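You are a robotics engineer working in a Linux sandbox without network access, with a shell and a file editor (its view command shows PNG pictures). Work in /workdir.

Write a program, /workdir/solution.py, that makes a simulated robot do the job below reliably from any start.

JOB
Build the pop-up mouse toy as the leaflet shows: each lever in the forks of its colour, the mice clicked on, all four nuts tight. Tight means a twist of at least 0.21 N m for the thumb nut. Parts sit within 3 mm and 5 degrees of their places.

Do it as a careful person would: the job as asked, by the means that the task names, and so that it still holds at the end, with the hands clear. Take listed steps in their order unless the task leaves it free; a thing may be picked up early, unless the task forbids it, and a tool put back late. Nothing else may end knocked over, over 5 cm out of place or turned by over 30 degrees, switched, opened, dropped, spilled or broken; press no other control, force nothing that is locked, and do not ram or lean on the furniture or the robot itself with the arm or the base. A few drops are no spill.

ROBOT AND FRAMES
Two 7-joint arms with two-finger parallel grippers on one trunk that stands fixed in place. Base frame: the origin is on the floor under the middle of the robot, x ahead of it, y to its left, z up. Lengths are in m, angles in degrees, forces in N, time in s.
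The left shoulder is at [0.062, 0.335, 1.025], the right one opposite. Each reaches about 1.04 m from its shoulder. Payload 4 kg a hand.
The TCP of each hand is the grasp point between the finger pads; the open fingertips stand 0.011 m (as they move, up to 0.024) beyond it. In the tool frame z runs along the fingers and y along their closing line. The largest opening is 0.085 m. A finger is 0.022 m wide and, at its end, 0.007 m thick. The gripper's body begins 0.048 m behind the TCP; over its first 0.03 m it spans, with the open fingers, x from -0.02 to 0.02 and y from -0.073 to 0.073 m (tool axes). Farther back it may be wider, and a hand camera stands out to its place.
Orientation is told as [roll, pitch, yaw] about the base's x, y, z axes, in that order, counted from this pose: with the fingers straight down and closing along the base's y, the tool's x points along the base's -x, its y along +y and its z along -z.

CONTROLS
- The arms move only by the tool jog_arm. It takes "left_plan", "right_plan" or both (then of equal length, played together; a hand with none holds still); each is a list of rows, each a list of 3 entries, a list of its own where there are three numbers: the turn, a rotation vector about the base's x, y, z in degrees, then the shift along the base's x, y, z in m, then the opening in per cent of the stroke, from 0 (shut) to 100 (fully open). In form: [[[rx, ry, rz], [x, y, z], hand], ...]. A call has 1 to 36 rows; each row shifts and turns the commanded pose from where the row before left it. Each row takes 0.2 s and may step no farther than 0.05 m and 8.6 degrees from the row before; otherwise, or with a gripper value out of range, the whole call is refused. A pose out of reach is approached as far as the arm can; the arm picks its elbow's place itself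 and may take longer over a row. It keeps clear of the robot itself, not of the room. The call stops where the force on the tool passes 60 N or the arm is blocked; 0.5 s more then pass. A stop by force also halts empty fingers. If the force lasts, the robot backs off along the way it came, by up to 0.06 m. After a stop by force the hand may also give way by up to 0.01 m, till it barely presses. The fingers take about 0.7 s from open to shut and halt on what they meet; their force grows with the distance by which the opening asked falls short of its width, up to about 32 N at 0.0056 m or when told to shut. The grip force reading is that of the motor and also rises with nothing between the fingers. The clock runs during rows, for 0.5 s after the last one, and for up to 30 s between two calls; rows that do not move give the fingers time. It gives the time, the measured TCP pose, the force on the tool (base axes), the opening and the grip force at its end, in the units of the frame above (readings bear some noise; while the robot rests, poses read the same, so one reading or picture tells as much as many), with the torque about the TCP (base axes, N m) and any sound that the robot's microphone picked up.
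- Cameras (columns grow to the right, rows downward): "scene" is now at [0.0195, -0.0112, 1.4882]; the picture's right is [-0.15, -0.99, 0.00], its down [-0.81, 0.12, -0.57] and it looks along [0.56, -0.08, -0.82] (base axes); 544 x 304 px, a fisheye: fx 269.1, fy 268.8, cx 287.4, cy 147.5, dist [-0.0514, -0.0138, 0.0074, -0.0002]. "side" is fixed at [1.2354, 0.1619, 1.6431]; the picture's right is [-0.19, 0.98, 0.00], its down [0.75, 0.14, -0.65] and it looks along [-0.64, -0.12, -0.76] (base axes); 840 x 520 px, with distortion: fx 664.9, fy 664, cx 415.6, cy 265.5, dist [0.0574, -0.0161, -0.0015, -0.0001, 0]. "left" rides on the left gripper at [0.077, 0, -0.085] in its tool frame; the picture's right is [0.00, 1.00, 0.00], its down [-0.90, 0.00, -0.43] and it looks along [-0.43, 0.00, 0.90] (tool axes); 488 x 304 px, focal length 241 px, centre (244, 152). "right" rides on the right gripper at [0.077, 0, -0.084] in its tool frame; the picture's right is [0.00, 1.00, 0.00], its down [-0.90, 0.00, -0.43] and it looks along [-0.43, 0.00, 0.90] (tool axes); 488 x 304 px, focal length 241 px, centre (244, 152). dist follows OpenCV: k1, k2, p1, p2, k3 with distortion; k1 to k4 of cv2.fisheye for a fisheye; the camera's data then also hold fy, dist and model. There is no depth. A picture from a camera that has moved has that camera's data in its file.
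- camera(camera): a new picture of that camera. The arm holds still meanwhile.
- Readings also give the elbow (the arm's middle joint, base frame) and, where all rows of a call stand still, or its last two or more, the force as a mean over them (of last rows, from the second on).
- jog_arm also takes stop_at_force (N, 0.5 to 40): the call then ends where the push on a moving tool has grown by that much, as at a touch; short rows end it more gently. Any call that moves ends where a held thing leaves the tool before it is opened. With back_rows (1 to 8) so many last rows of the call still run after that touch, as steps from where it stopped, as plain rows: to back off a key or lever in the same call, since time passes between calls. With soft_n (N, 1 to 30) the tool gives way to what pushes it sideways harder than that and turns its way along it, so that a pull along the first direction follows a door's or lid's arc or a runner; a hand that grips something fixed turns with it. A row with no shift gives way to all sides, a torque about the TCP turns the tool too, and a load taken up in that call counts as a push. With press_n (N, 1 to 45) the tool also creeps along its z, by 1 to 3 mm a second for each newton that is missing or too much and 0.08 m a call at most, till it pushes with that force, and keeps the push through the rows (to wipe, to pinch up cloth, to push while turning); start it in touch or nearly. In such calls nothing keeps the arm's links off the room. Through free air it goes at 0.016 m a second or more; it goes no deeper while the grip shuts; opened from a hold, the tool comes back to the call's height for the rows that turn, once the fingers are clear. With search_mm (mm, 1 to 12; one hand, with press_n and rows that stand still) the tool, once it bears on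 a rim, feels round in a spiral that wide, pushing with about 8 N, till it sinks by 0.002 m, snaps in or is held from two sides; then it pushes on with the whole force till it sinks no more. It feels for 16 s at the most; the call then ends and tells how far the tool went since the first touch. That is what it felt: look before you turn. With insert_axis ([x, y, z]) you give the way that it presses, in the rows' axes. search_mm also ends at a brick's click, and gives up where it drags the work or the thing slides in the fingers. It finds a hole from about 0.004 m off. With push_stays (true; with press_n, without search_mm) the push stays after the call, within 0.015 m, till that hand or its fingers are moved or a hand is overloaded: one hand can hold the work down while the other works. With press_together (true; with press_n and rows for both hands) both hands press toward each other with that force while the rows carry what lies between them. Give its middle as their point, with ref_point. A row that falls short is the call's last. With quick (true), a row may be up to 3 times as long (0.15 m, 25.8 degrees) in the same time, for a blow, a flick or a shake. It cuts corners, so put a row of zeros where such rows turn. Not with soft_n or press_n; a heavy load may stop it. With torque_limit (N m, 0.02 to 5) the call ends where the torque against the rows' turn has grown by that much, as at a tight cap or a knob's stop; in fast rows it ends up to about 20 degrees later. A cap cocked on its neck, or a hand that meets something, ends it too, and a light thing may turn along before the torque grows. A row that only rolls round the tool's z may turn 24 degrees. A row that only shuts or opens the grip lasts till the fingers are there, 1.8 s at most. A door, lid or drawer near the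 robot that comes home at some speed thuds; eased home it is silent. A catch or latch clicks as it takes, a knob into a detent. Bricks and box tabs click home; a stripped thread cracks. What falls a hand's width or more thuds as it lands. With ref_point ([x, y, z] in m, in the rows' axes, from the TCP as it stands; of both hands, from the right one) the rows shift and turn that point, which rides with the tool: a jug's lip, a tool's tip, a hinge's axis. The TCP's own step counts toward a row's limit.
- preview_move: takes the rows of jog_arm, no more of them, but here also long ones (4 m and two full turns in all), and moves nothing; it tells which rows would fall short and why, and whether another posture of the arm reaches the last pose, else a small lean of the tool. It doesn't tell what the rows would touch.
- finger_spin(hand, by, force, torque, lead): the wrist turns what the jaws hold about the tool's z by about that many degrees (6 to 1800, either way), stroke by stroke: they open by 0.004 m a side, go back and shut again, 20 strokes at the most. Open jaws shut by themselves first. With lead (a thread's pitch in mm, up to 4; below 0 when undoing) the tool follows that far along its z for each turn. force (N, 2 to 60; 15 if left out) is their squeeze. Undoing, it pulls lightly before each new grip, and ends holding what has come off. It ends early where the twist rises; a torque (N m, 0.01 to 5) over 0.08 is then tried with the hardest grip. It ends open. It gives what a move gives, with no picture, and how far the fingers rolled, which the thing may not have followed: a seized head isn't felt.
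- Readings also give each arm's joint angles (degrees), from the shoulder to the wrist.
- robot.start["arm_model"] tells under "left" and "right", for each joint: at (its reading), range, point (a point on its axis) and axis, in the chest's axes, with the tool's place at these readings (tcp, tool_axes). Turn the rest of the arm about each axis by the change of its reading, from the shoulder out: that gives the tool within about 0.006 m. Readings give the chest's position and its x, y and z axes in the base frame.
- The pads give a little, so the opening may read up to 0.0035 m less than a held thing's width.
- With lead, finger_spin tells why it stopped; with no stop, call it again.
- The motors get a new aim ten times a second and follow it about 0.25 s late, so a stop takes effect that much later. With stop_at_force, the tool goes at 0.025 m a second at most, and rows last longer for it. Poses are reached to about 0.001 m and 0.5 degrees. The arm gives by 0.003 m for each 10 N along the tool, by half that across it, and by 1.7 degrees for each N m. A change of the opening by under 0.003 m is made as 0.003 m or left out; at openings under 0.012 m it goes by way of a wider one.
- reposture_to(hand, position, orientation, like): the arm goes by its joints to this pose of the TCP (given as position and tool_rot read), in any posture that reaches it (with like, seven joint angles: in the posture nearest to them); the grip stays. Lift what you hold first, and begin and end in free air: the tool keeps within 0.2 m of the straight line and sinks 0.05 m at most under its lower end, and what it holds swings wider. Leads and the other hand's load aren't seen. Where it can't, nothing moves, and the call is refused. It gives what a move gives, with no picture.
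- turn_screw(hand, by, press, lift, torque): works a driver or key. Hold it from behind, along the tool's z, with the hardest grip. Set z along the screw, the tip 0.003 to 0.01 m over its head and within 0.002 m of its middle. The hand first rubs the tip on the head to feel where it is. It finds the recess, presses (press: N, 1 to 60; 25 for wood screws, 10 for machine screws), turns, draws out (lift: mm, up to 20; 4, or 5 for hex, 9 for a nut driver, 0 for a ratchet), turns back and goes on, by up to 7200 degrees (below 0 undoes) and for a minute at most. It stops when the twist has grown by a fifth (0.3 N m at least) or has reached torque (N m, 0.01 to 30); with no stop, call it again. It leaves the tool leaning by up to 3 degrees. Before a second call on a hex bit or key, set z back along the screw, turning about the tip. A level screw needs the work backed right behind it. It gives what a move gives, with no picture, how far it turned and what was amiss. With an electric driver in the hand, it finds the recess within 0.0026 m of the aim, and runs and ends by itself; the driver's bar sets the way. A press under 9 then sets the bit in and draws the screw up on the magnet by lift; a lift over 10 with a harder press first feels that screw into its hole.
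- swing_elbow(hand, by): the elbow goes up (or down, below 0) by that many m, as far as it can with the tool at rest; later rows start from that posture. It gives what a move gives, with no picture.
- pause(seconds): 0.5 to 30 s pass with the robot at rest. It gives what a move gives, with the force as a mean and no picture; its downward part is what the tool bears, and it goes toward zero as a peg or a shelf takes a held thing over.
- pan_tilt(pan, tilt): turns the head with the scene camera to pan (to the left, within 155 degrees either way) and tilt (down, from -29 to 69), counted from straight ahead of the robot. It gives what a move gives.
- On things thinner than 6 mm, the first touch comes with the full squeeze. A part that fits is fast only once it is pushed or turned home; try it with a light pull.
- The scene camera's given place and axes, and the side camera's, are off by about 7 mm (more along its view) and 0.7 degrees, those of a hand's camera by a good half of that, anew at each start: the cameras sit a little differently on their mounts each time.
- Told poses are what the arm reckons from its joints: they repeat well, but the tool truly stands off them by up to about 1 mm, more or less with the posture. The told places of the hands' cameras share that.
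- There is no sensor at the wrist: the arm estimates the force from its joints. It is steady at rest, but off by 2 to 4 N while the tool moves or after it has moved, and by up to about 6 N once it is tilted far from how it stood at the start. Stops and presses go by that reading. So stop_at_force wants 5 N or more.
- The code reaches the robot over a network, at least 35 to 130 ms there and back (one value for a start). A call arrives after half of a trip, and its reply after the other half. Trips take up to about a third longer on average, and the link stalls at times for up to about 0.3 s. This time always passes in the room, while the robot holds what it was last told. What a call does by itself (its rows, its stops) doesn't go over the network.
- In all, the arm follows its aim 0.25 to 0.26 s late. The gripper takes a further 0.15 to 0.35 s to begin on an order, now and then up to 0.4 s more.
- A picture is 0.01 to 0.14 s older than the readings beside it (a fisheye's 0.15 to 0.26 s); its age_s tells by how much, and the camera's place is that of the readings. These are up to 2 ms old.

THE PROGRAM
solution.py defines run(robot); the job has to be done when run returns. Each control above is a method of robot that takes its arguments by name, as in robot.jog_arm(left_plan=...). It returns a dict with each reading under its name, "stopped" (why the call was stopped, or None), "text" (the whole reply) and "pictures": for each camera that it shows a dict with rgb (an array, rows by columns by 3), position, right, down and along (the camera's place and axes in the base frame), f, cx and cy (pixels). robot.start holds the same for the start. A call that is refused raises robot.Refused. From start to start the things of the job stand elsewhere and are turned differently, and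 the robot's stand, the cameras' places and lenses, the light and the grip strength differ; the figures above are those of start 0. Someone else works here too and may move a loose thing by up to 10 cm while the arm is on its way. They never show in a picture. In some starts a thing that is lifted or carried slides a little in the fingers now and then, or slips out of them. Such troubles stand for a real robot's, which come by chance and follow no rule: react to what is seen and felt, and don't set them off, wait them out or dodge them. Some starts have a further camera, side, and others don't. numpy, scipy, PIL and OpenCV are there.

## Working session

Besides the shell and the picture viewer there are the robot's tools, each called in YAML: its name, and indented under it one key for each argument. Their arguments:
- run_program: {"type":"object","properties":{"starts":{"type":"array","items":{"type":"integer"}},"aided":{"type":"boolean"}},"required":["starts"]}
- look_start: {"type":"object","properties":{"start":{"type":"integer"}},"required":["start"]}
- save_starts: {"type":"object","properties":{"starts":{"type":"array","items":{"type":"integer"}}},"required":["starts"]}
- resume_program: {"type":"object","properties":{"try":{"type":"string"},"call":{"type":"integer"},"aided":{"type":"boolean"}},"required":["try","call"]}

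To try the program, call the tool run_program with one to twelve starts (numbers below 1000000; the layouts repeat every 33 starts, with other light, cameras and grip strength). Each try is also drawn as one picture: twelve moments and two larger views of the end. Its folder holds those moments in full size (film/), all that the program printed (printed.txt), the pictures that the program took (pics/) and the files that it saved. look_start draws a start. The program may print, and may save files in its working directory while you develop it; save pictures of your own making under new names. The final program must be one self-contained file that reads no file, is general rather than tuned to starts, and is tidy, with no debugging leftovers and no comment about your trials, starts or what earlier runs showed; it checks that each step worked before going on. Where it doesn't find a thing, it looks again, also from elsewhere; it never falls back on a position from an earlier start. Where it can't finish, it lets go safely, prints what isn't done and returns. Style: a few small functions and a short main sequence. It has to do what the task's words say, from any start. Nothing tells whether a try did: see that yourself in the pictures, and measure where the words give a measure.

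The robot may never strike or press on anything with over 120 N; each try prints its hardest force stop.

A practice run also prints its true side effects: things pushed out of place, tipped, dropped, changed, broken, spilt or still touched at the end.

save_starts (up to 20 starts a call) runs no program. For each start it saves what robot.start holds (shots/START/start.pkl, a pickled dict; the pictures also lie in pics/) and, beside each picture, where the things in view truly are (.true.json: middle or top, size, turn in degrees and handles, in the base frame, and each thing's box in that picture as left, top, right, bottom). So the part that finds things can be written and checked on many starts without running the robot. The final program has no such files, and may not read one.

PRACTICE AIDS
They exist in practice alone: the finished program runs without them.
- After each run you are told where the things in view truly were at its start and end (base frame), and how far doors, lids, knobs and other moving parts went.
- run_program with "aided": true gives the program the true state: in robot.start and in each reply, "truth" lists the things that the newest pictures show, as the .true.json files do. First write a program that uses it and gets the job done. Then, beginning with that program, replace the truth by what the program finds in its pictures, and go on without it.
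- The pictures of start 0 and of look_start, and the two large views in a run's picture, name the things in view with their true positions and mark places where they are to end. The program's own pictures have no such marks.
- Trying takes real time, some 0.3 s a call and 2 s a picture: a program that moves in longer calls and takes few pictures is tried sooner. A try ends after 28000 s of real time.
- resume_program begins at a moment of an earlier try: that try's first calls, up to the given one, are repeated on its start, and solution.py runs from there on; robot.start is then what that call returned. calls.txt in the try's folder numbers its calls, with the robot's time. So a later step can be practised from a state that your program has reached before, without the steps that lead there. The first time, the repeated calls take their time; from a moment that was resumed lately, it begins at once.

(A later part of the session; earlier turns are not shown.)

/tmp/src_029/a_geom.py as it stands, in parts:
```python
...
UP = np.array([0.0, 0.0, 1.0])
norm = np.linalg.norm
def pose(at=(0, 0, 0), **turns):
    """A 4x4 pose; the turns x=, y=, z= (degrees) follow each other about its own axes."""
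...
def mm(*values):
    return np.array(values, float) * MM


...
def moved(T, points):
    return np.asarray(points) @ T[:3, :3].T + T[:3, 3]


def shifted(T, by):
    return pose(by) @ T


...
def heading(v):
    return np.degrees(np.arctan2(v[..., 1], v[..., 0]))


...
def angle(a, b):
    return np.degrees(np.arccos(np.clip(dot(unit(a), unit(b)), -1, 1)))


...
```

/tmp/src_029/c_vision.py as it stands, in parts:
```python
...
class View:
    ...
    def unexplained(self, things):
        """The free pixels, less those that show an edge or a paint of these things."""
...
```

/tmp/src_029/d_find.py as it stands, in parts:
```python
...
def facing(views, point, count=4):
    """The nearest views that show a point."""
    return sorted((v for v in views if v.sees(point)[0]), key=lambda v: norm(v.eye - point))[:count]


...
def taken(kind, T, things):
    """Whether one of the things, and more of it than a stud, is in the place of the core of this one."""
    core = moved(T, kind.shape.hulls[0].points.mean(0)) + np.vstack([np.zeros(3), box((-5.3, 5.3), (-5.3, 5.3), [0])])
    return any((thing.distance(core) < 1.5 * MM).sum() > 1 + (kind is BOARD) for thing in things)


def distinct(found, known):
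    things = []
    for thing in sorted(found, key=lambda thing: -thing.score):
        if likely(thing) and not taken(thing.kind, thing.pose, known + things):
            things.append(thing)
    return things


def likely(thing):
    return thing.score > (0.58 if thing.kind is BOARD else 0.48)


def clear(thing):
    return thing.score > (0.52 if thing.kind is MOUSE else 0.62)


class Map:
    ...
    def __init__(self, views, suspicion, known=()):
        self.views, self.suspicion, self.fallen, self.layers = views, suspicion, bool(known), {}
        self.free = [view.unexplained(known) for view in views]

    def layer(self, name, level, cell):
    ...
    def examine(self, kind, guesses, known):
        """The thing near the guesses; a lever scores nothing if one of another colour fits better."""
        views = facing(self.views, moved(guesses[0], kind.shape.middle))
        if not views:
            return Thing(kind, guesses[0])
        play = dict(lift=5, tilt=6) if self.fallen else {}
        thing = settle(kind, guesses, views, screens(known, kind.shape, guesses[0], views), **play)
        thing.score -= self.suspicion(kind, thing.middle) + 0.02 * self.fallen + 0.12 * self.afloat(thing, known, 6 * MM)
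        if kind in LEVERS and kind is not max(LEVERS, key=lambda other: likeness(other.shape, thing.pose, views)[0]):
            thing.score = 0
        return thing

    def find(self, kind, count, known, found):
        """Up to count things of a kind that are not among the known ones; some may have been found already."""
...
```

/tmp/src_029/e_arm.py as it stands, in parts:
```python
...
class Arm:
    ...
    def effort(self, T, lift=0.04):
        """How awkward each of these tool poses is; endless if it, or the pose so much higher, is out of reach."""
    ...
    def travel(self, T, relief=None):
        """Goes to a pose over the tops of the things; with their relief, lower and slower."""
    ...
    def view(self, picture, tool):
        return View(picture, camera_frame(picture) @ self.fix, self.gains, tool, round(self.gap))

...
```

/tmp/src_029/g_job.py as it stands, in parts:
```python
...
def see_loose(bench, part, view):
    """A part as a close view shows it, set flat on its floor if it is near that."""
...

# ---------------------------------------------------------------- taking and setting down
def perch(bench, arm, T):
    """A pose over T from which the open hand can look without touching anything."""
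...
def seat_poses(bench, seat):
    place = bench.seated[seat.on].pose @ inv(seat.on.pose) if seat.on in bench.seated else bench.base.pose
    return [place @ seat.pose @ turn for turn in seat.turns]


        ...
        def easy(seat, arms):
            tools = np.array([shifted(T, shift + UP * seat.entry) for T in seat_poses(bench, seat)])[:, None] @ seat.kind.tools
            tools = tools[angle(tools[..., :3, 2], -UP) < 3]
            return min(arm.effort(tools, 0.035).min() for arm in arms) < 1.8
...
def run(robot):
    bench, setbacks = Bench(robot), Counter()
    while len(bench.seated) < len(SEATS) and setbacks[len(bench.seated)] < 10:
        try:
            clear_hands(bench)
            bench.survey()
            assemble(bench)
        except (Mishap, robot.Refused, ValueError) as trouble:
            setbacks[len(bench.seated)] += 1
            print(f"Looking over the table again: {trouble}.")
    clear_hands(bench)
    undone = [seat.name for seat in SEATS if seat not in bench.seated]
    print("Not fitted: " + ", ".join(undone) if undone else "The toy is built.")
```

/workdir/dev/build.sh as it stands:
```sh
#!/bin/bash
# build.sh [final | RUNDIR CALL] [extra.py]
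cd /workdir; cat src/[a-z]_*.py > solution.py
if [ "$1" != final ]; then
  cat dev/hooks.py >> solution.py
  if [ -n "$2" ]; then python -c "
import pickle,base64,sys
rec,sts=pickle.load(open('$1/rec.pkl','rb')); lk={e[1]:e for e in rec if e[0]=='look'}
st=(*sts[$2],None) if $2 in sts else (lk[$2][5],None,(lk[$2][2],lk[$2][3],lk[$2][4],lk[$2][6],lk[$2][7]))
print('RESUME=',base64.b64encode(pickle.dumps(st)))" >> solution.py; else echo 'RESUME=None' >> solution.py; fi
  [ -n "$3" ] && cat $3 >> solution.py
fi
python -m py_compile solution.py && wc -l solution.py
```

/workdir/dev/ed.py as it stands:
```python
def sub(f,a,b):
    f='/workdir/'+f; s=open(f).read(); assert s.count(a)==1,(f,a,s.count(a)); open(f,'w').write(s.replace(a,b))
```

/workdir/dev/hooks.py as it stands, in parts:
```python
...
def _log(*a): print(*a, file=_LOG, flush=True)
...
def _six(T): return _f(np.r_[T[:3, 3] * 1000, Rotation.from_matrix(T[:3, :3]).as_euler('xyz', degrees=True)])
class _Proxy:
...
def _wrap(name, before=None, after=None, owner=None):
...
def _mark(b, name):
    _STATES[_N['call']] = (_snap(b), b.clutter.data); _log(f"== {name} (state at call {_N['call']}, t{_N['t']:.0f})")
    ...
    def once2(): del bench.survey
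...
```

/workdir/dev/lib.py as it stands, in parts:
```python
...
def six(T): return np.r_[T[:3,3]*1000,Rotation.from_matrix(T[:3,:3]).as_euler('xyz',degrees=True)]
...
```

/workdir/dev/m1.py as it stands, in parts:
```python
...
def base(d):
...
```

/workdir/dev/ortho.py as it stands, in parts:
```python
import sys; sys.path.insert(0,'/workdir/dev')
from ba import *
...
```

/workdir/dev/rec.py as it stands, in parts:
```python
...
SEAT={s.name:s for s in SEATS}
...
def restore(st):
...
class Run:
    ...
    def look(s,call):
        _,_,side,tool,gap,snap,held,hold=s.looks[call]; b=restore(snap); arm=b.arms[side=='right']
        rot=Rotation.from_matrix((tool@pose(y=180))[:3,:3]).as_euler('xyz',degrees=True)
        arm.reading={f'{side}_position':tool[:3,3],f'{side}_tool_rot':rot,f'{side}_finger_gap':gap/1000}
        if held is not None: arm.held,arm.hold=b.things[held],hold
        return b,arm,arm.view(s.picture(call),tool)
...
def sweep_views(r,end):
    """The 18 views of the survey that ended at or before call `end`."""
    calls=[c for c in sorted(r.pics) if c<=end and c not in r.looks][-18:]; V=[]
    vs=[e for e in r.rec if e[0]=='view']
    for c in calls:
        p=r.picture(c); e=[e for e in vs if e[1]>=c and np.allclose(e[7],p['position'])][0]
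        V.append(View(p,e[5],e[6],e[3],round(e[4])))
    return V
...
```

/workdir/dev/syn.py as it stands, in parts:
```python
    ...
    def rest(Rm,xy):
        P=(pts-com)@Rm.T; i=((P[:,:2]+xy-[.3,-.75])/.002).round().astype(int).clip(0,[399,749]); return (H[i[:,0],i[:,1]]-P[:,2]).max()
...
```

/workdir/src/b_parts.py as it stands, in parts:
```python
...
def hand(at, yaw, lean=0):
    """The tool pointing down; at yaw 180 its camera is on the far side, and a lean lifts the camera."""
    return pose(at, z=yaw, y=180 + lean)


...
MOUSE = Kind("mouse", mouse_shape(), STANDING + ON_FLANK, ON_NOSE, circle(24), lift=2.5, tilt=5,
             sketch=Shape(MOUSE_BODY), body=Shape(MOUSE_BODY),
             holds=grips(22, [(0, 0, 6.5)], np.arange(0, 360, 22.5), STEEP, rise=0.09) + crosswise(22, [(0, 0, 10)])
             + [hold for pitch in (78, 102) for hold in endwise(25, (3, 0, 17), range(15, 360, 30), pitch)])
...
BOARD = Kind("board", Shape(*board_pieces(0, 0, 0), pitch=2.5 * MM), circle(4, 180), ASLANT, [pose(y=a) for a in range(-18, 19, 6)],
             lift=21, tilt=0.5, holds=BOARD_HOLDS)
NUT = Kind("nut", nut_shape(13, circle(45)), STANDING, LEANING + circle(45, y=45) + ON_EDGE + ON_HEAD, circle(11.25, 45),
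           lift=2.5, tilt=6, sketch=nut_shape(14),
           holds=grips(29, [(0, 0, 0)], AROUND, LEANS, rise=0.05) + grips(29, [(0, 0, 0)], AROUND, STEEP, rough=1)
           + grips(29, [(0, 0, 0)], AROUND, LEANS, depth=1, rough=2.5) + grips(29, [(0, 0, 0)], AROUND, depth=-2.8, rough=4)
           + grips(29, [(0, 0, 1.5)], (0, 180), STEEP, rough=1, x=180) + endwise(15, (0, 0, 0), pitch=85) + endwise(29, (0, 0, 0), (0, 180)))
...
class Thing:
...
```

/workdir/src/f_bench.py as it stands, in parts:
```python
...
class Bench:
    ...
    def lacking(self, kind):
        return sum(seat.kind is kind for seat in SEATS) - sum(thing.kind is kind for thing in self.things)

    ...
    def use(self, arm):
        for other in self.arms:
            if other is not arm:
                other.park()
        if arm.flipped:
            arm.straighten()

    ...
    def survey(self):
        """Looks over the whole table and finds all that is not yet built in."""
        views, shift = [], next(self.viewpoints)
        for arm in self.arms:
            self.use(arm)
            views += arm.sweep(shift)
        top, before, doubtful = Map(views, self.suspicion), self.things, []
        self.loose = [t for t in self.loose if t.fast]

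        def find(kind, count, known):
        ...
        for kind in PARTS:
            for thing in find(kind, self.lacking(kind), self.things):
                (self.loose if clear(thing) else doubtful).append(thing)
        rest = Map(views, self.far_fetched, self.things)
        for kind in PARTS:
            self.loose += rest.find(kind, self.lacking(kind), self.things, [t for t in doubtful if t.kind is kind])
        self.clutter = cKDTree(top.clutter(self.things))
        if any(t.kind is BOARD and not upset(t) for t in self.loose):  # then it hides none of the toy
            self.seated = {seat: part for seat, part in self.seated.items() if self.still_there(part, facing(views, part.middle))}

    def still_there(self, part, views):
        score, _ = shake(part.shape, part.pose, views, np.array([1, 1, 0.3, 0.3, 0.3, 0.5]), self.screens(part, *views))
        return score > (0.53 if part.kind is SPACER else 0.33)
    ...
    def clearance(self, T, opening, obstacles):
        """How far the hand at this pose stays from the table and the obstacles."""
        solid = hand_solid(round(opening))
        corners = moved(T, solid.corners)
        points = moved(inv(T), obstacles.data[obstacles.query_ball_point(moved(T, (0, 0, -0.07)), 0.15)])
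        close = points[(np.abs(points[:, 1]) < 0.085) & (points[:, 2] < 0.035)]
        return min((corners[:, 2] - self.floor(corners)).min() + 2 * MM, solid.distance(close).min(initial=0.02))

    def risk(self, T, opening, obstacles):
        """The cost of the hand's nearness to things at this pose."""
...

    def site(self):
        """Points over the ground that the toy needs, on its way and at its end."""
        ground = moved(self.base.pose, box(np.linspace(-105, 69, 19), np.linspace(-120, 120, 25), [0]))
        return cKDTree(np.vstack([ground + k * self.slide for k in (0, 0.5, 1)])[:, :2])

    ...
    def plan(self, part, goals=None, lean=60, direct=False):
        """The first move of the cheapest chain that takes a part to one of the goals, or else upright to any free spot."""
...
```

```bash
cd /workdir; cat dev/hooks.py | cut -c1-260; sed -n 1,60p src/a_geom.py
```

```text
# ======================= development hooks (not in the final program)
import pickle, base64, time, traceback, sys
import ctypes, glob, os
for _l in glob.glob(os.path.dirname(np.__file__) + '/../numpy.libs/*openblas*'): ctypes.CDLL(_l).scipy_openblas_set_num_threads64_(1)
cv2.setNumThreads(1)
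_LOG = open('log.txt', 'w'); _REC = []; _N = dict(call=0, pic=0, t=0.0, truth=None); _STATES = {}
_KINDS = {k.name: k for k in [BASE, *LEVERS, MOUSE, SPACER, BOARD, NUT, RACK, TRAY, LEAFLET]}
_SEATS = {s.name: s for st in STEPS for s in st}
def _log(*a): print(*a, file=_LOG, flush=True)
def _f(v, n=1): return '[' + ' '.join(f'{x:.{n}f}' for x in v) + ']'
def _six(T): return _f(np.r_[T[:3, 3] * 1000, Rotation.from_matrix(T[:3, :3]).as_euler('xyz', degrees=True)])
class _Proxy:
    def __init__(s, r): s.r = r; s.start = r.start; s.Refused = r.Refused
    def __getattr__(s, name):
        def f(**o):
            _N['call'] += 1
            try: r = getattr(s.r, name)(**o)
            except s.r.Refused as e: _log(f"  #{_N['call']} {name} REFUSED {e}"); raise
            _N['t'] = r.get('t', _N['t'])
            if name == 'camera':
                _N['pic'] += 1; _N['truth'] = r.get('truth'); _REC.append(('pic', _N['call'], {k: v for k, v in r['pictures'][o['camera']].items() if k != 'rgb'}, r.get('truth')))
                return r
            side = o.get('hand') or ('left' if 'left_plan' in o else 'right'); plan = o.get(side + '_plan')
            op = {k: v for k, v in o.items() if not k.endswith('_plan') and k not in ('hand', 'position', 'orientation', 'like')}
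            txt = ' | '.join(l for l in r['text'].split('\n') if l.strip() and not l.startswith(('left_', 'right_', 't:', 'chest', 'head', 'truth', 'stopped in', 'left joints', 'right joints')))[:400]
            _log(f"  #{_N['call']} t{_N['t']:.0f} {name[:6]} {side[0]} {len(plan) if plan else ''} {op or ''} p{_f(np.array(r[side+'_position'])*1000)} r{_f(r[side+'_tool_rot'])} F{_f(r[side+'_wrist_force'])} M{_f(r[side+'_moment'],2)} g{r[side+'_finger_gap']*
            return r
        return f
def _snap(b):
    return dict(things=[(t.kind.name, t.pose.copy(), next((s.name for s, p in b.seated.items() if p is t), None)) for t in b.things],
                arms=[(a.fix, a.gains, a.aim.copy(), a.opening, a.reading if False else None) for a in b.arms], slide=b.slide.copy(), call=_N['call'])
def _restore(b, st, clutter=None):
    b.leaflet, b.trays, b.loose, b.seated = [], [], [], {}
    for n, T, seat in st['things']:
        t = Thing(_KINDS[n], T)
        if t.kind is LEAFLET: b.leaflet.append(t)
        elif t.kind in (RACK, TRAY): b.trays.append(t)
        elif t.kind is BASE: b.base = t
        elif seat: b.seated[_SEATS[seat]] = t; t.fast = t.kind in (MOUSE, NUT)
        else: b.loose.append(t)
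    for a, (fix, gains, aim, opening, _) in zip(b.arms, st['arms']): a.fix, a.gains, a.aim, a.opening = fix, gains, aim, opening
    b.slide = st['slide']; b.clutter = cKDTree(np.zeros((1, 3)) if clutter is None or not len(clutter) else clutter)
def _vs(thing):
    n = {'base': 'toy base', 'mouse': 'mouse head', 'spacer': 'wooden spacer', 'board': 'cheese board', 'nut': 'thumb nut'}.get(thing.kind.name, thing.kind.name.replace('lever', 'paddle lever'))
    c = [t for t in _N['truth'] or [] if t['name'] == n]
    if not c: return ''
    t = min(c, key=lambda t: norm(np.array(t['centre']) - thing.middle))
    return f"err{_f((thing.middle - t['centre']) * 1000)} yaw{wrap(heading(thing.pose[:3, 0]) - 90 - t['yaw']):.1f} tilt {angle(thing.pose[:3, 2], UP):.1f}/{t['tilt']}"
_B = [None]
def _wrap(name, before=None, after=None, owner=None):
    f = getattr(owner, name) if owner else globals()[name]
    def g(*a, **k):
        x = before(*a, **k) if before else None; t0 = time.process_time()
        try: r = f(*a, **k)
        except Mishap as e: _log(f'!! {name}: {type(e).__name__} {e}'); raise
        if after: after(r, x, time.process_time() - t0, *a, **k)
        return r
    setattr(owner, name, g) if owner else globals().__setitem__(name, g)
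def _d(A, B): return f"d{_f((B - A)[:3, 3] * 1000)}{_f(turn_between(A, B))}"
_wrap('__init__', after=lambda r, x, dt, b, robot: _B.__setitem__(0, b), owner=Bench)
_wrap('look', after=lambda v, x, dt, a: _REC.append(('look', _N['call'], a.side, a.tool, a.gap, _snap(_B[0]), a.held and _B[0].things.index(a.held), a.hold)), owner=Arm)
_wrap('view', after=lambda v, x, dt, a, p, tool: _REC.append(('view', _N['call'], a.side, tool, a.gap, v.frame, a.gains, list(p['position']))), owner=Arm)
_wrap('survey', before=lambda b: _log('== survey'), after=lambda r, x, dt, b: _log(f'survey {dt:.0f}s', '; '.join(f'{t.kind.name} {t.score:.2f} {_six(t.pose)}' for t in b.things)), owner=Bench)
_wrap('plan', after=lambda m, x, dt, b, part, *a, **k: _log(f"plan {dt:.1f}s {part.kind.name} {m.arm.side} w{m.width} pick {_six(m.pick)} lean {angle(m.pick[:3,2],-UP):.0f} put {_six(m.put)} lean {angle(m.put[:3,2],-UP):.0f} final {m.final}"), owner=Bench)
_wrap('settle', after=lambda r, x, dt, kind, g, views, *a, **k: len(views) == 1 and _log(f'    settle {kind.name} {r.score:.2f} {dt:.1f}s'))
_wrap('see_base', before=lambda b, v: b.base.pose, after=lambda r, x, dt, b, v: _log(f'see_base {_six(b.base.pose)} {_d(x, b.base.pose)} {_vs(b.base)}'))
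_wrap('see_part', before=lambda b, p, v: p.pose, after=lambda r, x, dt, b, p, v: _log(f'see_part {p.kind.name} {_six(p.pose)} {_d(x, p.pose)} {_vs(p)}'))
_wrap('see_around', before=lambda b, p, v: [(t, t.pose) for t in b.things], after=lambda r, x, dt, b, p, v: _log(f'see_around {dt:.1f}s', *[f'{t.kind.name} {_d(T, t.pose)}' for t, T in x if T is not t.pose]))
_wrap('see_held', before=lambda a, v: a.held.pose, after=lambda r, x, dt, a, v: _log(f'see_held {_six(a.held.pose)} {_d(x, a.held.pose)} score {likeness(a.held.shape, a.held.pose, [v])[0]:.2f} {_vs(a.held)}'))
_wrap('see_stud', before=lambda b, *a: b.base.pose, after=lambda r, x, dt, b, *a: _log(f'see_stud {_d(x, b.base.pose)}'))
_wrap('misfit', after=lambda r, x, dt, b, p, s: sys._getframe(2).f_code.co_name == 'inspect' and _log(f'misfit {s.name} {_six(inv(b.base.pose @ s.pose) @ p.pose)} across {r[0]*1000:.1f} up {r[1]*1000:.1f} turn {r[2]:.1f} fast {p.fast} {_vs(p)}'))
_wrap('inspect', after=lambda r, x, dt, b, a, p, s: _log(f'inspect {s.name} {r}'))
_wrap('see_mounted', after=lambda r, x, dt, b, p, s, v: _log(f'see_mounted {s.name} {_six(inv(b.base.pose @ s.pose) @ p.pose)} {_vs(p)}'))
_wrap('over', after=lambda r, x, dt, a, T: _N.get('over') != _N['call'] and (_N.__setitem__('over', _N['call']), sys._getframe(2).f_code.co_name != 'press' and _log(f'over {a.held and a.held.kind.name} {_f((a.tool - T)[:3, 3] * 1000)}')), owner=Arm)
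def _mark(b, name):
    _STATES[_N['call']] = (_snap(b), b.clutter.data); _log(f"== {name} (state at call {_N['call']}, t{_N['t']:.0f})")
_wrap('build', before=lambda b, s, *a: _mark(b, s.name))
_wrap('make_room', before=lambda b: _mark(b, 'make_room'))
for _n in ('clear_hands', 'approach', 'nudge', 'grip', 'set_down', 'line_up', 'let_go', 'draw_base', 'lower', 'slide_home', 'click_home', 'screw_home'): _wrap(_n, before=lambda *a, _n=_n, **k: _log('-', _n))
_run = run
def run(robot):
    try:
        if RESUME:
            st, cl, lk = pickle.loads(base64.b64decode(RESUME)); _N['call'] = st['call']
            b = Bench(_Proxy(robot)); _restore(b, st, cl)
            rd = robot.pause(seconds=0.5); _N['call'] += 1
            for a in b.arms:
                a.reading = rd
                if lk and a.side == lk[0] and lk[3] is not None: a.held, a.hold, a.width, a.origin = b.things[lk[3]], lk[4], round(lk[2]), None
            resume(b)
        else: _run(_Proxy(robot))
    except BaseException: _log(traceback.format_exc()); print(traceback.format_exc()[-200:])
    finally: pickle.dump((_REC, _STATES), open('rec.pkl', 'wb')); _log(f"END t{_N['t']:.0f} calls {_N['call']} pics {_N['pic']} cpu {time.process_time():.0f}")
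def resume(bench):
    global Bench
    cls = Bench; Bench = lambda robot: bench
    ch, sv = clear_hands, cls.survey
    def once(b): globals()['clear_hands'] = ch
    def once2(): del bench.survey
    globals()['clear_hands'] = once; bench.survey = once2
    _run(bench.arms[0].robot)
from collections import Counter, namedtuple
from contextlib import suppress
from functools import lru_cache
from itertools import cycle, product

import cv2
import numpy as np
from scipy.spatial import ConvexHull, cKDTree
from scipy.spatial.transform import Rotation

# ---------------------------------------------------------------- geometry
MM = 0.001
UP = np.array([0.0, 0.0, 1.0])
norm = np.linalg.norm


def pose(at=(0, 0, 0), **turns):
    """A 4x4 pose; the turns x=, y=, z= (degrees) follow each other about its own axes."""
    T = np.eye(4)
    T[:3, 3] = at
    if turns:
        T[:3, :3] = Rotation.from_euler("".join(turns).upper(), [list(turns.values())], degrees=True).as_matrix()[0]
    return T


def mm(*values):
    return np.array(values, float) * MM


def inv(T):
    return np.linalg.inv(T)


def moved(T, points):
    return np.asarray(points) @ T[:3, :3].T + T[:3, 3]


def shifted(T, by):
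    return pose(by) @ T


def turned(T, rotation_vector, about):
    D = pose(about)
    D[:3, :3] = Rotation.from_rotvec(rotation_vector, degrees=True).as_matrix()
    return D @ shifted(T, -np.asarray(about))


def turn_between(A, B):
    return Rotation.from_matrix(B[:3, :3] @ A[:3, :3].T).as_rotvec(degrees=True)


def unit(v):
    return v / (norm(v, axis=-1, keepdims=True) + 1e-12)


def dot(a, b):
    return (a * b).sum(-1)


def heading(v):
```

```bash
cd /workdir; python - <<'E'
import sys; sys.path.insert(0,'/workdir/dev')
from ed import sub
sub('src/d_find.py','''def distinct(found, known):
    things = []
    for thing in sorted(found, key=lambda thing: -thing.score):
        if likely(thing) and not taken(thing.kind, thing.pose, known + things):
            things.append(thing)
    return things


def likely(thing):
    return thing.score > (0.58 if thing.kind is BOARD else 0.48)


def clear(thing):
    return thing.score > (0.52 if thing.kind is MOUSE else 0.62)
''','''def faint(thing):
    return thing.score > 0.3


def likely(thing):
    return thing.score > (0.58 if thing.kind is BOARD else 0.48)


def clear(thing):
    return thing.score > (0.52 if thing.kind is MOUSE else 0.62)


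def distinct(found, known, shows=likely):
    things = []
    for thing in sorted(found, key=lambda thing: -thing.score):
        if shows(thing) and not taken(thing.kind, thing.pose, known + things):
            things.append(thing)
    return things
''')
sub('src/d_find.py','''        self.free = [view.unexplained(known) for view in views]
''','''        self.free, self.examined = [view.unexplained(known) for view in views], []
''')
sub('src/d_find.py','''            thing.score = 0
        return thing
''','''            thing.score = 0
        self.examined.append(thing)
        return thing
''')
sub('src/f_bench.py','''        """Looks over the whole table and finds all that is not yet built in."""''','''        """Looks over the whole table and finds all that is not yet built in; gives the best traces of what is missing."""''')
sub('src/f_bench.py','''facing(views, part.middle))}

''','''facing(views, part.middle))}
        return distinct([t for t in rest.examined if self.lacking(t.kind)], self.things, faint)[:3]

''')
sub('src/f_bench.py','''    def site(self):''','''    def lookout(self, place):
        """An arm and a pose for a close look at a place, from outside the toy if that is easy."""
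        inward, obstacles = heading(self.base.middle - place), self.obstacles()
        poses = [(hand(np.r_[place[:2], Arm.OVERHEAD + 0.02], inward + turn, lean), abs(turn) / 45) for turn in range(-180, 180, 30) for lean in (0, 25)]
        costs = np.array([[arm.effort(T, 0) + self.risk(T, 85, obstacles) + cost for T, cost in poses] for arm in self.arms])
        arm, k = np.unravel_index(costs.argmin(), costs.shape)
        return (self.arms[arm], poses[k][0]) if costs.min() < np.inf else (None, None)

    def site(self):''')
sub('src/g_job.py','''# ---------------------------------------------------------------- taking and setting down
''','''def seek(bench, trace):
    """Looks from close by whether a faint trace is a missing part."""
    arm, T = bench.lookout(trace.middle)
    if arm and bench.lacking(trace.kind):
        bench.use(arm)
        arm.travel(T)
        bench.loose += distinct([see_loose(bench, trace, arm.look())], bench.things, clear)


# ---------------------------------------------------------------- taking and setting down
''')
sub('src/g_job.py','''            bench.survey()
''','''            for trace in bench.survey():
                seek(bench, trace)
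''')
sub('dev/hooks.py','def once2(): del bench.survey','def once2():\n        del bench.survey\n        return bench.survey() if os.environ.get("X") or globals().get("RESURVEY") else []')
sub('dev/hooks.py',"def _mark(b, name):","_wrap('seek', before=lambda b, t: _log(f'- seek {t.kind.name} {t.score:.2f} {_six(t.pose)}') or len(b.loose), after=lambda r, x, dt, b, t: _log('seek', [f'{p.kind.name} {p.score:.2f} {_six(p.pose)}' for p in b.loose[x:]]))\ndef _mark(b, name):")
E
dev/build.sh; cd dev; export OMP_NUM_THREADS=1 OPENBLAS_NUM_THREADS=1; cat > /tmp/t2.py <<'E'
import sys; sys.path.insert(0,'/workdir/dev')
from rec import *
r=Run('029_start168')
for call,c in ((1496,1500),(1781,1871)):
    b=restore(r.states[call][0]); V=sweep_views(r,call); b.arms[0].sweep=lambda s:V; b.arms[1].sweep=lambda s:[]; b.use=lambda a:0
    tr=b.survey()
    for t in tr:
        arm,T=b.lookout(t.middle); print(t.kind.name,round(t.score,2),six(t.pose),arm and (arm.side,six(T)))
    _,_,v=r.look(c); s=see_loose(b,tr[0],v); print(s.score,six(s.pose)); b.loose+=distinct([s],b.things,clear)
    for p in b.loose:
      for b.stuck in (0,2,5):
        t0=time.time()
        try: m=b.plan(p); print(b.stuck,m.arm.side,m.width,six(m.pick),angle(m.pick[:3,2],-UP),six(m.put),m.final,b.clearance(m.pick,m.width and m.width+6,b.obstacles(p)),time.time()-t0); break
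        except Mishap as e: print(e,time.time()-t0)
    b.stuck=4
    try: m=b.plan(b.base,[b.base.pose],direct=True); print('base',six(m.pick))
    except Mishap as e: print(e)
E
python /tmp/t2.py
```

```text
1876 solution.py
nut 0.45 [ 693.55 -611.47  764.94    1.58   25.38   90.46] ('right', array([ 693.55, -611.47,  880.  ,  180.  ,    0.  ,  -80.22]))
nut 0.44 [ 528.26 -181.93  761.72   -7.22   -5.91   51.16] ('left', array([ 528.26, -181.93,  880.  , -180.  ,    0.  , -116.91]))
nut 0.42 [ 695.02 -674.67  763.99    0.62    7.94 -135.49] ('right', array([ 695.02, -674.67,  880.  ,  180.  ,  -25.  ,  -81.05]))
0.0 [ 699.05 -622.91  760.55    1.58   25.38   90.46]
no way to move the nut 16.875401735305786
2 left 29 [ 493.79 -166.27  774.03  179.76  -49.41   24.29] 49.41290172104617 [ 446.65 -268.    783.4   180.     45.    180.  ] False 0.00011240674970643821 1.6505262851715088
base [546.96 -71.31 804.28 179.93 -19.31   0.63]
nut 0.42 [ 697.02 -607.87  761.11  -12.47   35.75 -154.16] ('right', array([ 697.02, -607.87,  880.  ,  180.  ,    0.  ,  -80.06]))
nut 0.41 [ 547.33 -187.72  760.34    4.61   20.57   52.95] ('right', array([ 547.33, -187.72,  880.  ,  180.  ,    0.  ,  -80.12]))
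nut 0.35 [ 557.   -149.65  822.18  173.09   -2.37  -23.45] ('left', array([ 557.  , -149.65,  880.  , -180.  ,    0.  , -112.2 ]))
0.0 [ 696.94 -607.41  761.28  -12.47   35.75 -154.16]
base [549.   -70.03 804.54 179.76 -19.59  -0.16]
```

```bash
cd /workdir/dev; export OMP_NUM_THREADS=1 OPENBLAS_NUM_THREADS=1; cat > /tmp/t3.py <<'E'
import sys; sys.path.insert(0,'/workdir/dev')
from rec import *
import re
new=Bench.obstacles
def old(self,*w): return cKDTree(np.vstack([t.cloud for t in self.things if t not in w]))
for run in sys.argv[1:]:
    r=Run(run); tt=[0,0]; n=0
    for name,c in re.findall(r'== (.*) \(state at call (\d+)',open(r.dir+'/log.txt').read()):
        if name not in SEAT: continue
        b=restore(r.states[int(c)][0]); seat=SEAT[name]; parts=[p for p in b.loose if p.kind is seat.kind]
        if not parts: continue
        part=min(parts,key=lambda part: norm(part.middle - moved(b.base.pose, seat.pose[:3, 3]))); ms=[]; n+=1
        for k,f in enumerate((old,new)):
            Bench.obstacles=f; b.stuck=0; t0=time.time()
            try: m=b.plan(part,seat_poses(b,seat),seat.lean); ms.append(np.r_[m.width,six(m.pick)].round())
            except Mishap as e: ms.append(np.zeros(7))
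            tt[k]+=time.time()-t0
        if abs(ms[0]-ms[1]).max()>0: print('  ',name,c,*ms)
    print(run,n,np.round(tt),flush=True)
E
timeout 570 python /tmp/t3.py 025_start{149,151,153,157,158} 026_start{159,160,163,178,179}
```

```text
025_start149 18 [7. 7.]
025_start151 17 [6. 6.]
025_start153 20 [8. 8.]
025_start157 19 [7. 7.]
025_start158 18 [6. 6.]
026_start159 17 [8. 9.]
026_start160 18 [7. 7.]
026_start163 18 [7. 7.]
026_start178 26 [16. 16.]
026_start179 20 [7. 7.]
```

```bash
cd /workdir; cat > /tmp/sk.py <<'E'
_sv = Bench.survey; _first = [True]
def _survey(b):
    traces = _sv(b)
    if _first[0]:
        _first[0] = False
        for kind in (MOUSE, NUT):
            p = min((t for t in b.loose if t.kind is kind), key=lambda t: norm(t.middle - b.base.middle))
            b.loose.remove(p); traces.append(Thing(kind, shifted(p.pose, mm(3, -3, 0)), 0.4))
    return traces
Bench.survey = _survey
E
dev/build.sh "" "" /tmp/sk.py; cp -r src /tmp/src_030
```

```text
1886 solution.py
```

run_program:
  starts: [202,203,204,205,206,207]

```text
start 202: the program ran to its end; ended at 1584 s after 466 calls; force stops 0; side effects: none; picture: runs/030_start202/film.png
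truly, at the start (base frame, m): toy base middle [0.611, 0.067, 0.795], turned -100.0 degrees; red paddle lever middle [0.604, 0.333, 0.78], turned -90.0 degrees; green paddle lever middle [0.604, 0.461, 0.78], turned -90.0 degrees; blue paddle lever middle [0.536, 0.258, 0.779], turned -73.0 degrees; white paddle lever middle [0.604, 0.397, 0.78], turned -90.0 degrees; wooden spacer middle [0.514, -0.125, 0.783], turned -95.0 degrees; wooden spacer middle [0.54, -0.213, 0.783], turned -90.0 degrees; wooden spacer middle [0.54, -0.277, 0.783], turned -90.0 degrees; wooden spacer middle [0.472, -0.33, 0.783], turned 40.0 degrees; cheese board middle [0.635, -0.245, 0.775], turned -90.0 degrees; mouse head middle [0.533, 0.571, 0.76], turned 66.0 degrees; mouse head middle [0.47, 0.397, 0.768], turned -90.0 degrees; mouse head middle [0.719, 0.547, 0.76], turned 49.0 degrees; mouse head middle [0.424, 0.563, 0.76], turned 109.0 degrees; thumb nut middle [0.463, -0.237, 0.762], turned 142.0 degrees; thumb nut middle [0.427, -0.096, 0.76], turned -18.0 degrees
truly, at the end (base frame, m): toy base middle [0.607, 0.068, 0.795], turned -102.0 degrees; red paddle lever middle [0.588, 0.142, 0.795], turned -102.0 degrees; green paddle lever middle [0.578, 0.097, 0.795], turned -102.0 degrees; blue paddle lever middle [0.569, 0.053, 0.795], turned -103.0 degrees; white paddle lever middle [0.56, 0.008, 0.795], turned -102.0 degrees; wooden spacer middle [0.677, 0.159, 0.792], turned -7.0 degrees; wooden spacer middle [0.635, -0.045, 0.792], turned -6.0 degrees; wooden spacer middle [0.611, 0.173, 0.792], turned -102.0 degrees; wooden spacer middle [0.568, -0.031, 0.792], turned 42.0 degrees; cheese board middle [0.623, 0.064, 0.824], turned -102.0 degrees; mouse head middle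 [0.624, 0.041, 0.815], turned -103.0 degrees; mouse head middle [0.643, 0.131, 0.814], turned -102.0 degrees; mouse head middle [0.633, 0.085, 0.814], turned -102.0 degrees; mouse head middle [0.615, -0.004, 0.815], turned -102.0 degrees; thumb nut middle [0.61, 0.173, 0.835], turned 154.0 degrees; thumb nut middle [0.635, -0.044, 0.835], turned -100.0 degrees
The toy is built.

start 203: the program ran to its end; ended at 1689 s after 551 calls; force stops 0; side effects: none; picture: runs/030_start203/film.png
truly, at the start (base frame, m): toy base middle [0.631, -0.044, 0.795], turned -90.0 degrees; red paddle lever middle [0.654, 0.233, 0.78], turned -90.0 degrees; green paddle lever middle [0.577, 0.42, 0.775], turned -9.0 degrees; blue paddle lever middle [0.654, 0.169, 0.78], turned -90.0 degrees; white paddle lever middle [0.654, 0.297, 0.78], turned -90.0 degrees; wooden spacer middle [0.766, -0.16, 0.778], turned 124.0 degrees; wooden spacer middle [0.59, -0.313, 0.783], turned -90.0 degrees; wooden spacer middle [0.59, -0.377, 0.783], turned -90.0 degrees; wooden spacer middle [0.586, -0.532, 0.778], turned 136.0 degrees; cheese board middle [0.685, -0.345, 0.775], turned -90.0 degrees; mouse head middle [0.767, 0.454, 0.76], turned -158.0 degrees; mouse head middle [0.52, 0.297, 0.768], turned -90.0 degrees; mouse head middle [0.436, 0.316, 0.76], turned -144.0 degrees; mouse head middle [0.773, 0.084, 0.761], turned 68.0 degrees; thumb nut middle [0.548, -0.311, 0.762], turned 61.0 degrees; thumb nut middle [0.764, -0.086, 0.757], turned 170.0 degrees
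truly, at the end (base frame, m): toy base middle [0.629, -0.043, 0.795], turned -92.0 degrees; red paddle lever middle [0.598, 0.028, 0.795], turned -92.0 degrees; green paddle lever middle [0.596, -0.019, 0.795], turned -92.0 degrees; blue paddle lever middle [0.595, -0.065, 0.795], turned -92.0 degrees; white paddle lever middle [0.593, -0.11, 0.795], turned -92.0 degrees; wooden spacer middle [0.682, 0.06, 0.792], turned 157.0 degrees; wooden spacer middle [0.676, -0.148, 0.792], turned -123.0 degrees; wooden spacer middle [0.614, 0.062, 0.792], turned -41.0 degrees; wooden spacer middle [0.608, -0.146, 0.792], turned 117.0 degrees; cheese board middle [0.645, -0.043, 0.824], turned -92.0 degrees; mouse head middle [0.649, -0.112, 0.815], turned -89.0 degrees; mouse head middle [0.652, -0.02, 0.814], turned -92.0 degrees; mouse head middle [0.651, -0.066, 0.815], turned -92.0 degrees; mouse head middle [0.654, 0.026, 0.815], turned -93.0 degrees; thumb nut middle [0.608, -0.146, 0.835], turned 57.0 degrees; thumb nut middle [0.682, 0.06, 0.835], turned -166.0 degrees
Looking over the table again: the mouse is not where it was.
The toy is built.

start 204: the program ran to its end; ended at 1848 s after 581 calls; force stops 0; side effects: none; picture: runs/030_start204/film.png
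truly, at the start (base frame, m): toy base middle [0.73, 0.003, 0.795], turned -100.0 degrees; red paddle lever middle [0.754, 0.283, 0.78], turned -90.0 degrees; green paddle lever middle [0.55, 0.305, 0.767], turned 179.0 degrees; blue paddle lever middle [0.715, 0.198, 0.78], turned -64.0 degrees; white paddle lever middle [0.754, 0.347, 0.78], turned -90.0 degrees; wooden spacer middle [0.57, -0.091, 0.778], turned 174.0 degrees; wooden spacer middle [0.69, -0.263, 0.783], turned -90.0 degrees; wooden spacer middle [0.69, -0.327, 0.783], turned -90.0 degrees; wooden spacer middle [0.58, -0.045, 0.778], turned -88.0 degrees; cheese board middle [0.785, -0.295, 0.775], turned -90.0 degrees; mouse head middle [0.736, 0.504, 0.76], turned 35.0 degrees; mouse head middle [0.62, 0.347, 0.768], turned -90.0 degrees; mouse head middle [0.667, 0.416, 0.765], turned -5.0 degrees; mouse head middle [0.55, 0.013, 0.76], turned 117.0 degrees; thumb nut middle [0.542, -0.204, 0.757], turned -24.0 degrees; thumb nut middle [0.613, -0.186, 0.762], turned 113.0 degrees
truly, at the end (base frame, m): toy base middle [0.64, 0.005, 0.795], turned -104.0 degrees; red paddle lever middle [0.624, 0.079, 0.795], turned -104.0 degrees; green paddle lever middle [0.613, 0.035, 0.795], turned -103.0 degrees; blue paddle lever middle [0.602, -0.01, 0.795], turned -104.0 degrees; white paddle lever middle [0.59, -0.054, 0.795], turned -104.0 degrees; wooden spacer middle [0.713, 0.094, 0.792], turned -133.0 degrees; wooden spacer middle [0.647, 0.11, 0.792], turned -108.0 degrees; wooden spacer middle [0.598, -0.092, 0.792], turned -95.0 degrees; wooden spacer middle [0.664, -0.108, 0.792], turned -16.0 degrees; cheese board middle [0.655, 0.0, 0.824], turned -104.0 degrees; mouse head middle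 [0.645, -0.067, 0.814], turned -104.0 degrees; mouse head middle [0.678, 0.066, 0.814], turned -104.0 degrees; mouse head middle [0.656, -0.023, 0.815], turned -103.0 degrees; mouse head middle [0.667, 0.023, 0.815], turned -105.0 degrees; thumb nut middle [0.664, -0.108, 0.835], turned -2.0 degrees; thumb nut middle [0.714, 0.094, 0.835], turned -164.0 degrees
Looking over the table again: the mouse sits askew in the fingers.
The toy is built.

start 205: the program ran to its end; ended at 1716 s after 537 calls; force stops 0; side effects: none; picture: runs/030_start205/film.png
truly, at the start (base frame, m): toy base middle [0.682, 0.021, 0.795], turned -106.0 degrees; red paddle lever middle [0.704, 0.283, 0.78], turned -90.0 degrees; green paddle lever middle [0.743, 0.452, 0.778], turned -152.0 degrees; blue paddle lever middle [0.704, 0.219, 0.78], turned -90.0 degrees; white paddle lever middle [0.704, 0.347, 0.78], turned -90.0 degrees; wooden spacer middle [0.55, -0.048, 0.778], turned 87.0 degrees; wooden spacer middle [0.64, -0.263, 0.783], turned -90.0 degrees; wooden spacer middle [0.64, -0.327, 0.783], turned -90.0 degrees; wooden spacer middle [0.659, -0.48, 0.778], turned 90.0 degrees; cheese board middle [0.735, -0.295, 0.775], turned -90.0 degrees; mouse head middle [0.59, 0.285, 0.766], turned 49.0 degrees; mouse head middle [0.57, 0.347, 0.768], turned -90.0 degrees; mouse head middle [0.557, 0.502, 0.76], turned 151.0 degrees; mouse head middle [0.48, 0.246, 0.76], turned -161.0 degrees; thumb nut middle [0.535, -0.187, 0.762], turned -54.0 degrees; thumb nut middle [0.615, -0.178, 0.763], turned -66.0 degrees
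truly, at the end (base frame, m): toy base middle [0.636, 0.02, 0.795], turned -107.0 degrees; red paddle lever middle [0.623, 0.095, 0.795], turned -107.0 degrees; green paddle lever middle [0.61, 0.051, 0.795], turned -107.0 degrees; blue paddle lever middle [0.597, 0.008, 0.795], turned -107.0 degrees; white paddle lever middle [0.584, -0.037, 0.795], turned -107.0 degrees; wooden spacer middle [0.714, 0.105, 0.792], turned 110.0 degrees; wooden spacer middle [0.654, -0.095, 0.792], turned -8.0 degrees; wooden spacer middle [0.649, 0.124, 0.792], turned -88.0 degrees; wooden spacer middle [0.589, -0.075, 0.792], turned 80.0 degrees; cheese board middle [0.651, 0.014, 0.824], turned -107.0 degrees; mouse head middle [0.677, 0.079, 0.814], turned -107.0 degrees; mouse head middle [0.651, -0.008, 0.814], turned -107.0 degrees; mouse head middle [0.638, -0.053, 0.814], turned -107.0 degrees; mouse head middle [0.664, 0.035, 0.814], turned -108.0 degrees; thumb nut middle [0.654, -0.094, 0.835], turned -45.0 degrees; thumb nut middle [0.714, 0.105, 0.835], turned -124.0 degrees
Looking over the table again: the fingers met something beside the nut.
The toy is built.

start 206: the program ran to its end; ended at 2101 s after 500 calls; force stops 0; side effects: none; picture: runs/030_start206/film.png
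truly, at the start (base frame, m): toy base middle [0.744, 0.109, 0.795], turned -91.0 degrees; red paddle lever middle [0.754, 0.383, 0.78], turned -90.0 degrees; green paddle lever middle [0.756, 0.594, 0.773], turned 10.0 degrees; blue paddle lever middle [0.754, 0.319, 0.78], turned -90.0 degrees; white paddle lever middle [0.754, 0.447, 0.78], turned -90.0 degrees; wooden spacer middle [0.897, 0.068, 0.778], turned -143.0 degrees; wooden spacer middle [0.69, -0.163, 0.783], turned -90.0 degrees; wooden spacer middle [0.69, -0.227, 0.783], turned -90.0 degrees; wooden spacer middle [0.605, -0.13, 0.783], turned 103.0 degrees; cheese board middle [0.785, -0.195, 0.775], turned -90.0 degrees; mouse head middle [0.575, 0.173, 0.76], turned 132.0 degrees; mouse head middle [0.62, 0.447, 0.768], turned -90.0 degrees; mouse head middle [0.528, 0.449, 0.76], turned 143.0 degrees; mouse head middle [0.677, 0.588, 0.761], turned -124.0 degrees; thumb nut middle [0.603, 0.073, 0.757], turned -13.0 degrees; thumb nut middle [0.569, -0.34, 0.76], turned 115.0 degrees
truly, at the end (base frame, m): toy base middle [0.608, 0.109, 0.795], turned -97.0 degrees; red paddle lever middle [0.583, 0.182, 0.795], turned -95.0 degrees; green paddle lever middle [0.578, 0.136, 0.795], turned -98.0 degrees; blue paddle lever middle [0.572, 0.09, 0.795], turned -97.0 degrees; white paddle lever middle [0.566, 0.045, 0.795], turned -97.0 degrees; wooden spacer middle [0.671, 0.206, 0.792], turned -114.0 degrees; wooden spacer middle [0.604, 0.215, 0.792], turned -74.0 degrees; wooden spacer middle [0.578, 0.008, 0.792], turned -24.0 degrees; wooden spacer middle [0.645, -0.001, 0.792], turned 31.0 degrees; cheese board middle [0.624, 0.107, 0.824], turned -97.0 degrees; mouse head middle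 [0.634, 0.129, 0.815], turned -98.0 degrees; mouse head middle [0.639, 0.177, 0.815], turned -95.0 degrees; mouse head middle [0.628, 0.083, 0.815], turned -98.0 degrees; mouse head middle [0.622, 0.038, 0.814], turned -98.0 degrees; thumb nut middle [0.671, 0.206, 0.835], turned -117.0 degrees; thumb nut middle [0.577, 0.008, 0.835], turned -77.0 degrees
The toy is built.

start 207: the program ran to its end; ended at 1690 s after 562 calls; force stops 0; side effects: none; picture: runs/030_start207/film.png
truly, at the start (base frame, m): toy base middle [0.752, 0.077, 0.795], turned -88.0 degrees; red paddle lever middle [0.744, 0.335, 0.78], turned -98.0 degrees; green paddle lever middle [0.595, 0.539, 0.776], turned 2.0 degrees; blue paddle lever middle [0.735, 0.271, 0.78], turned -98.0 degrees; white paddle lever middle [0.753, 0.398, 0.78], turned -98.0 degrees; wooden spacer middle [0.58, 0.03, 0.778], turned -7.0 degrees; wooden spacer middle [0.691, -0.221, 0.783], turned -88.0 degrees; wooden spacer middle [0.693, -0.285, 0.783], turned -88.0 degrees; wooden spacer middle [0.533, -0.255, 0.778], turned 59.0 degrees; cheese board middle [0.787, -0.25, 0.775], turned -88.0 degrees; mouse head middle [0.58, 0.346, 0.766], turned 52.0 degrees; mouse head middle [0.62, 0.417, 0.768], turned -98.0 degrees; mouse head middle [0.581, 0.433, 0.766], turned 50.0 degrees; mouse head middle [0.575, 0.081, 0.761], turned 140.0 degrees; thumb nut middle [0.664, -0.107, 0.76], turned -108.0 degrees; thumb nut middle [0.567, -0.062, 0.757], turned -110.0 degrees
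truly, at the end (base frame, m): toy base middle [0.634, 0.075, 0.795], turned -90.0 degrees; red paddle lever middle [0.599, 0.144, 0.795], turned -90.0 degrees; green paddle lever middle [0.599, 0.099, 0.795], turned -90.0 degrees; blue paddle lever middle [0.6, 0.053, 0.795], turned -90.0 degrees; white paddle lever middle [0.6, 0.006, 0.795], turned -90.0 degrees; wooden spacer middle [0.683, 0.179, 0.792], turned 53.0 degrees; wooden spacer middle [0.684, -0.029, 0.792], turned -27.0 degrees; wooden spacer middle [0.617, -0.029, 0.792], turned -102.0 degrees; wooden spacer middle [0.615, 0.179, 0.792], turned 90.0 degrees; cheese board middle [0.65, 0.075, 0.824], turned -90.0 degrees; mouse head middle [0.655, 0.099, 0.815], turned -91.0 degrees; mouse head middle [0.656, 0.053, 0.814], turned -89.0 degrees; mouse head middle [0.656, 0.006, 0.815], turned -91.0 degrees; mouse head middle [0.655, 0.145, 0.815], turned -88.0 degrees; thumb nut middle [0.683, 0.18, 0.835], turned 16.0 degrees; thumb nut middle [0.615, 0.179, 0.835], turned -14.0 degrees
The toy is built.
```

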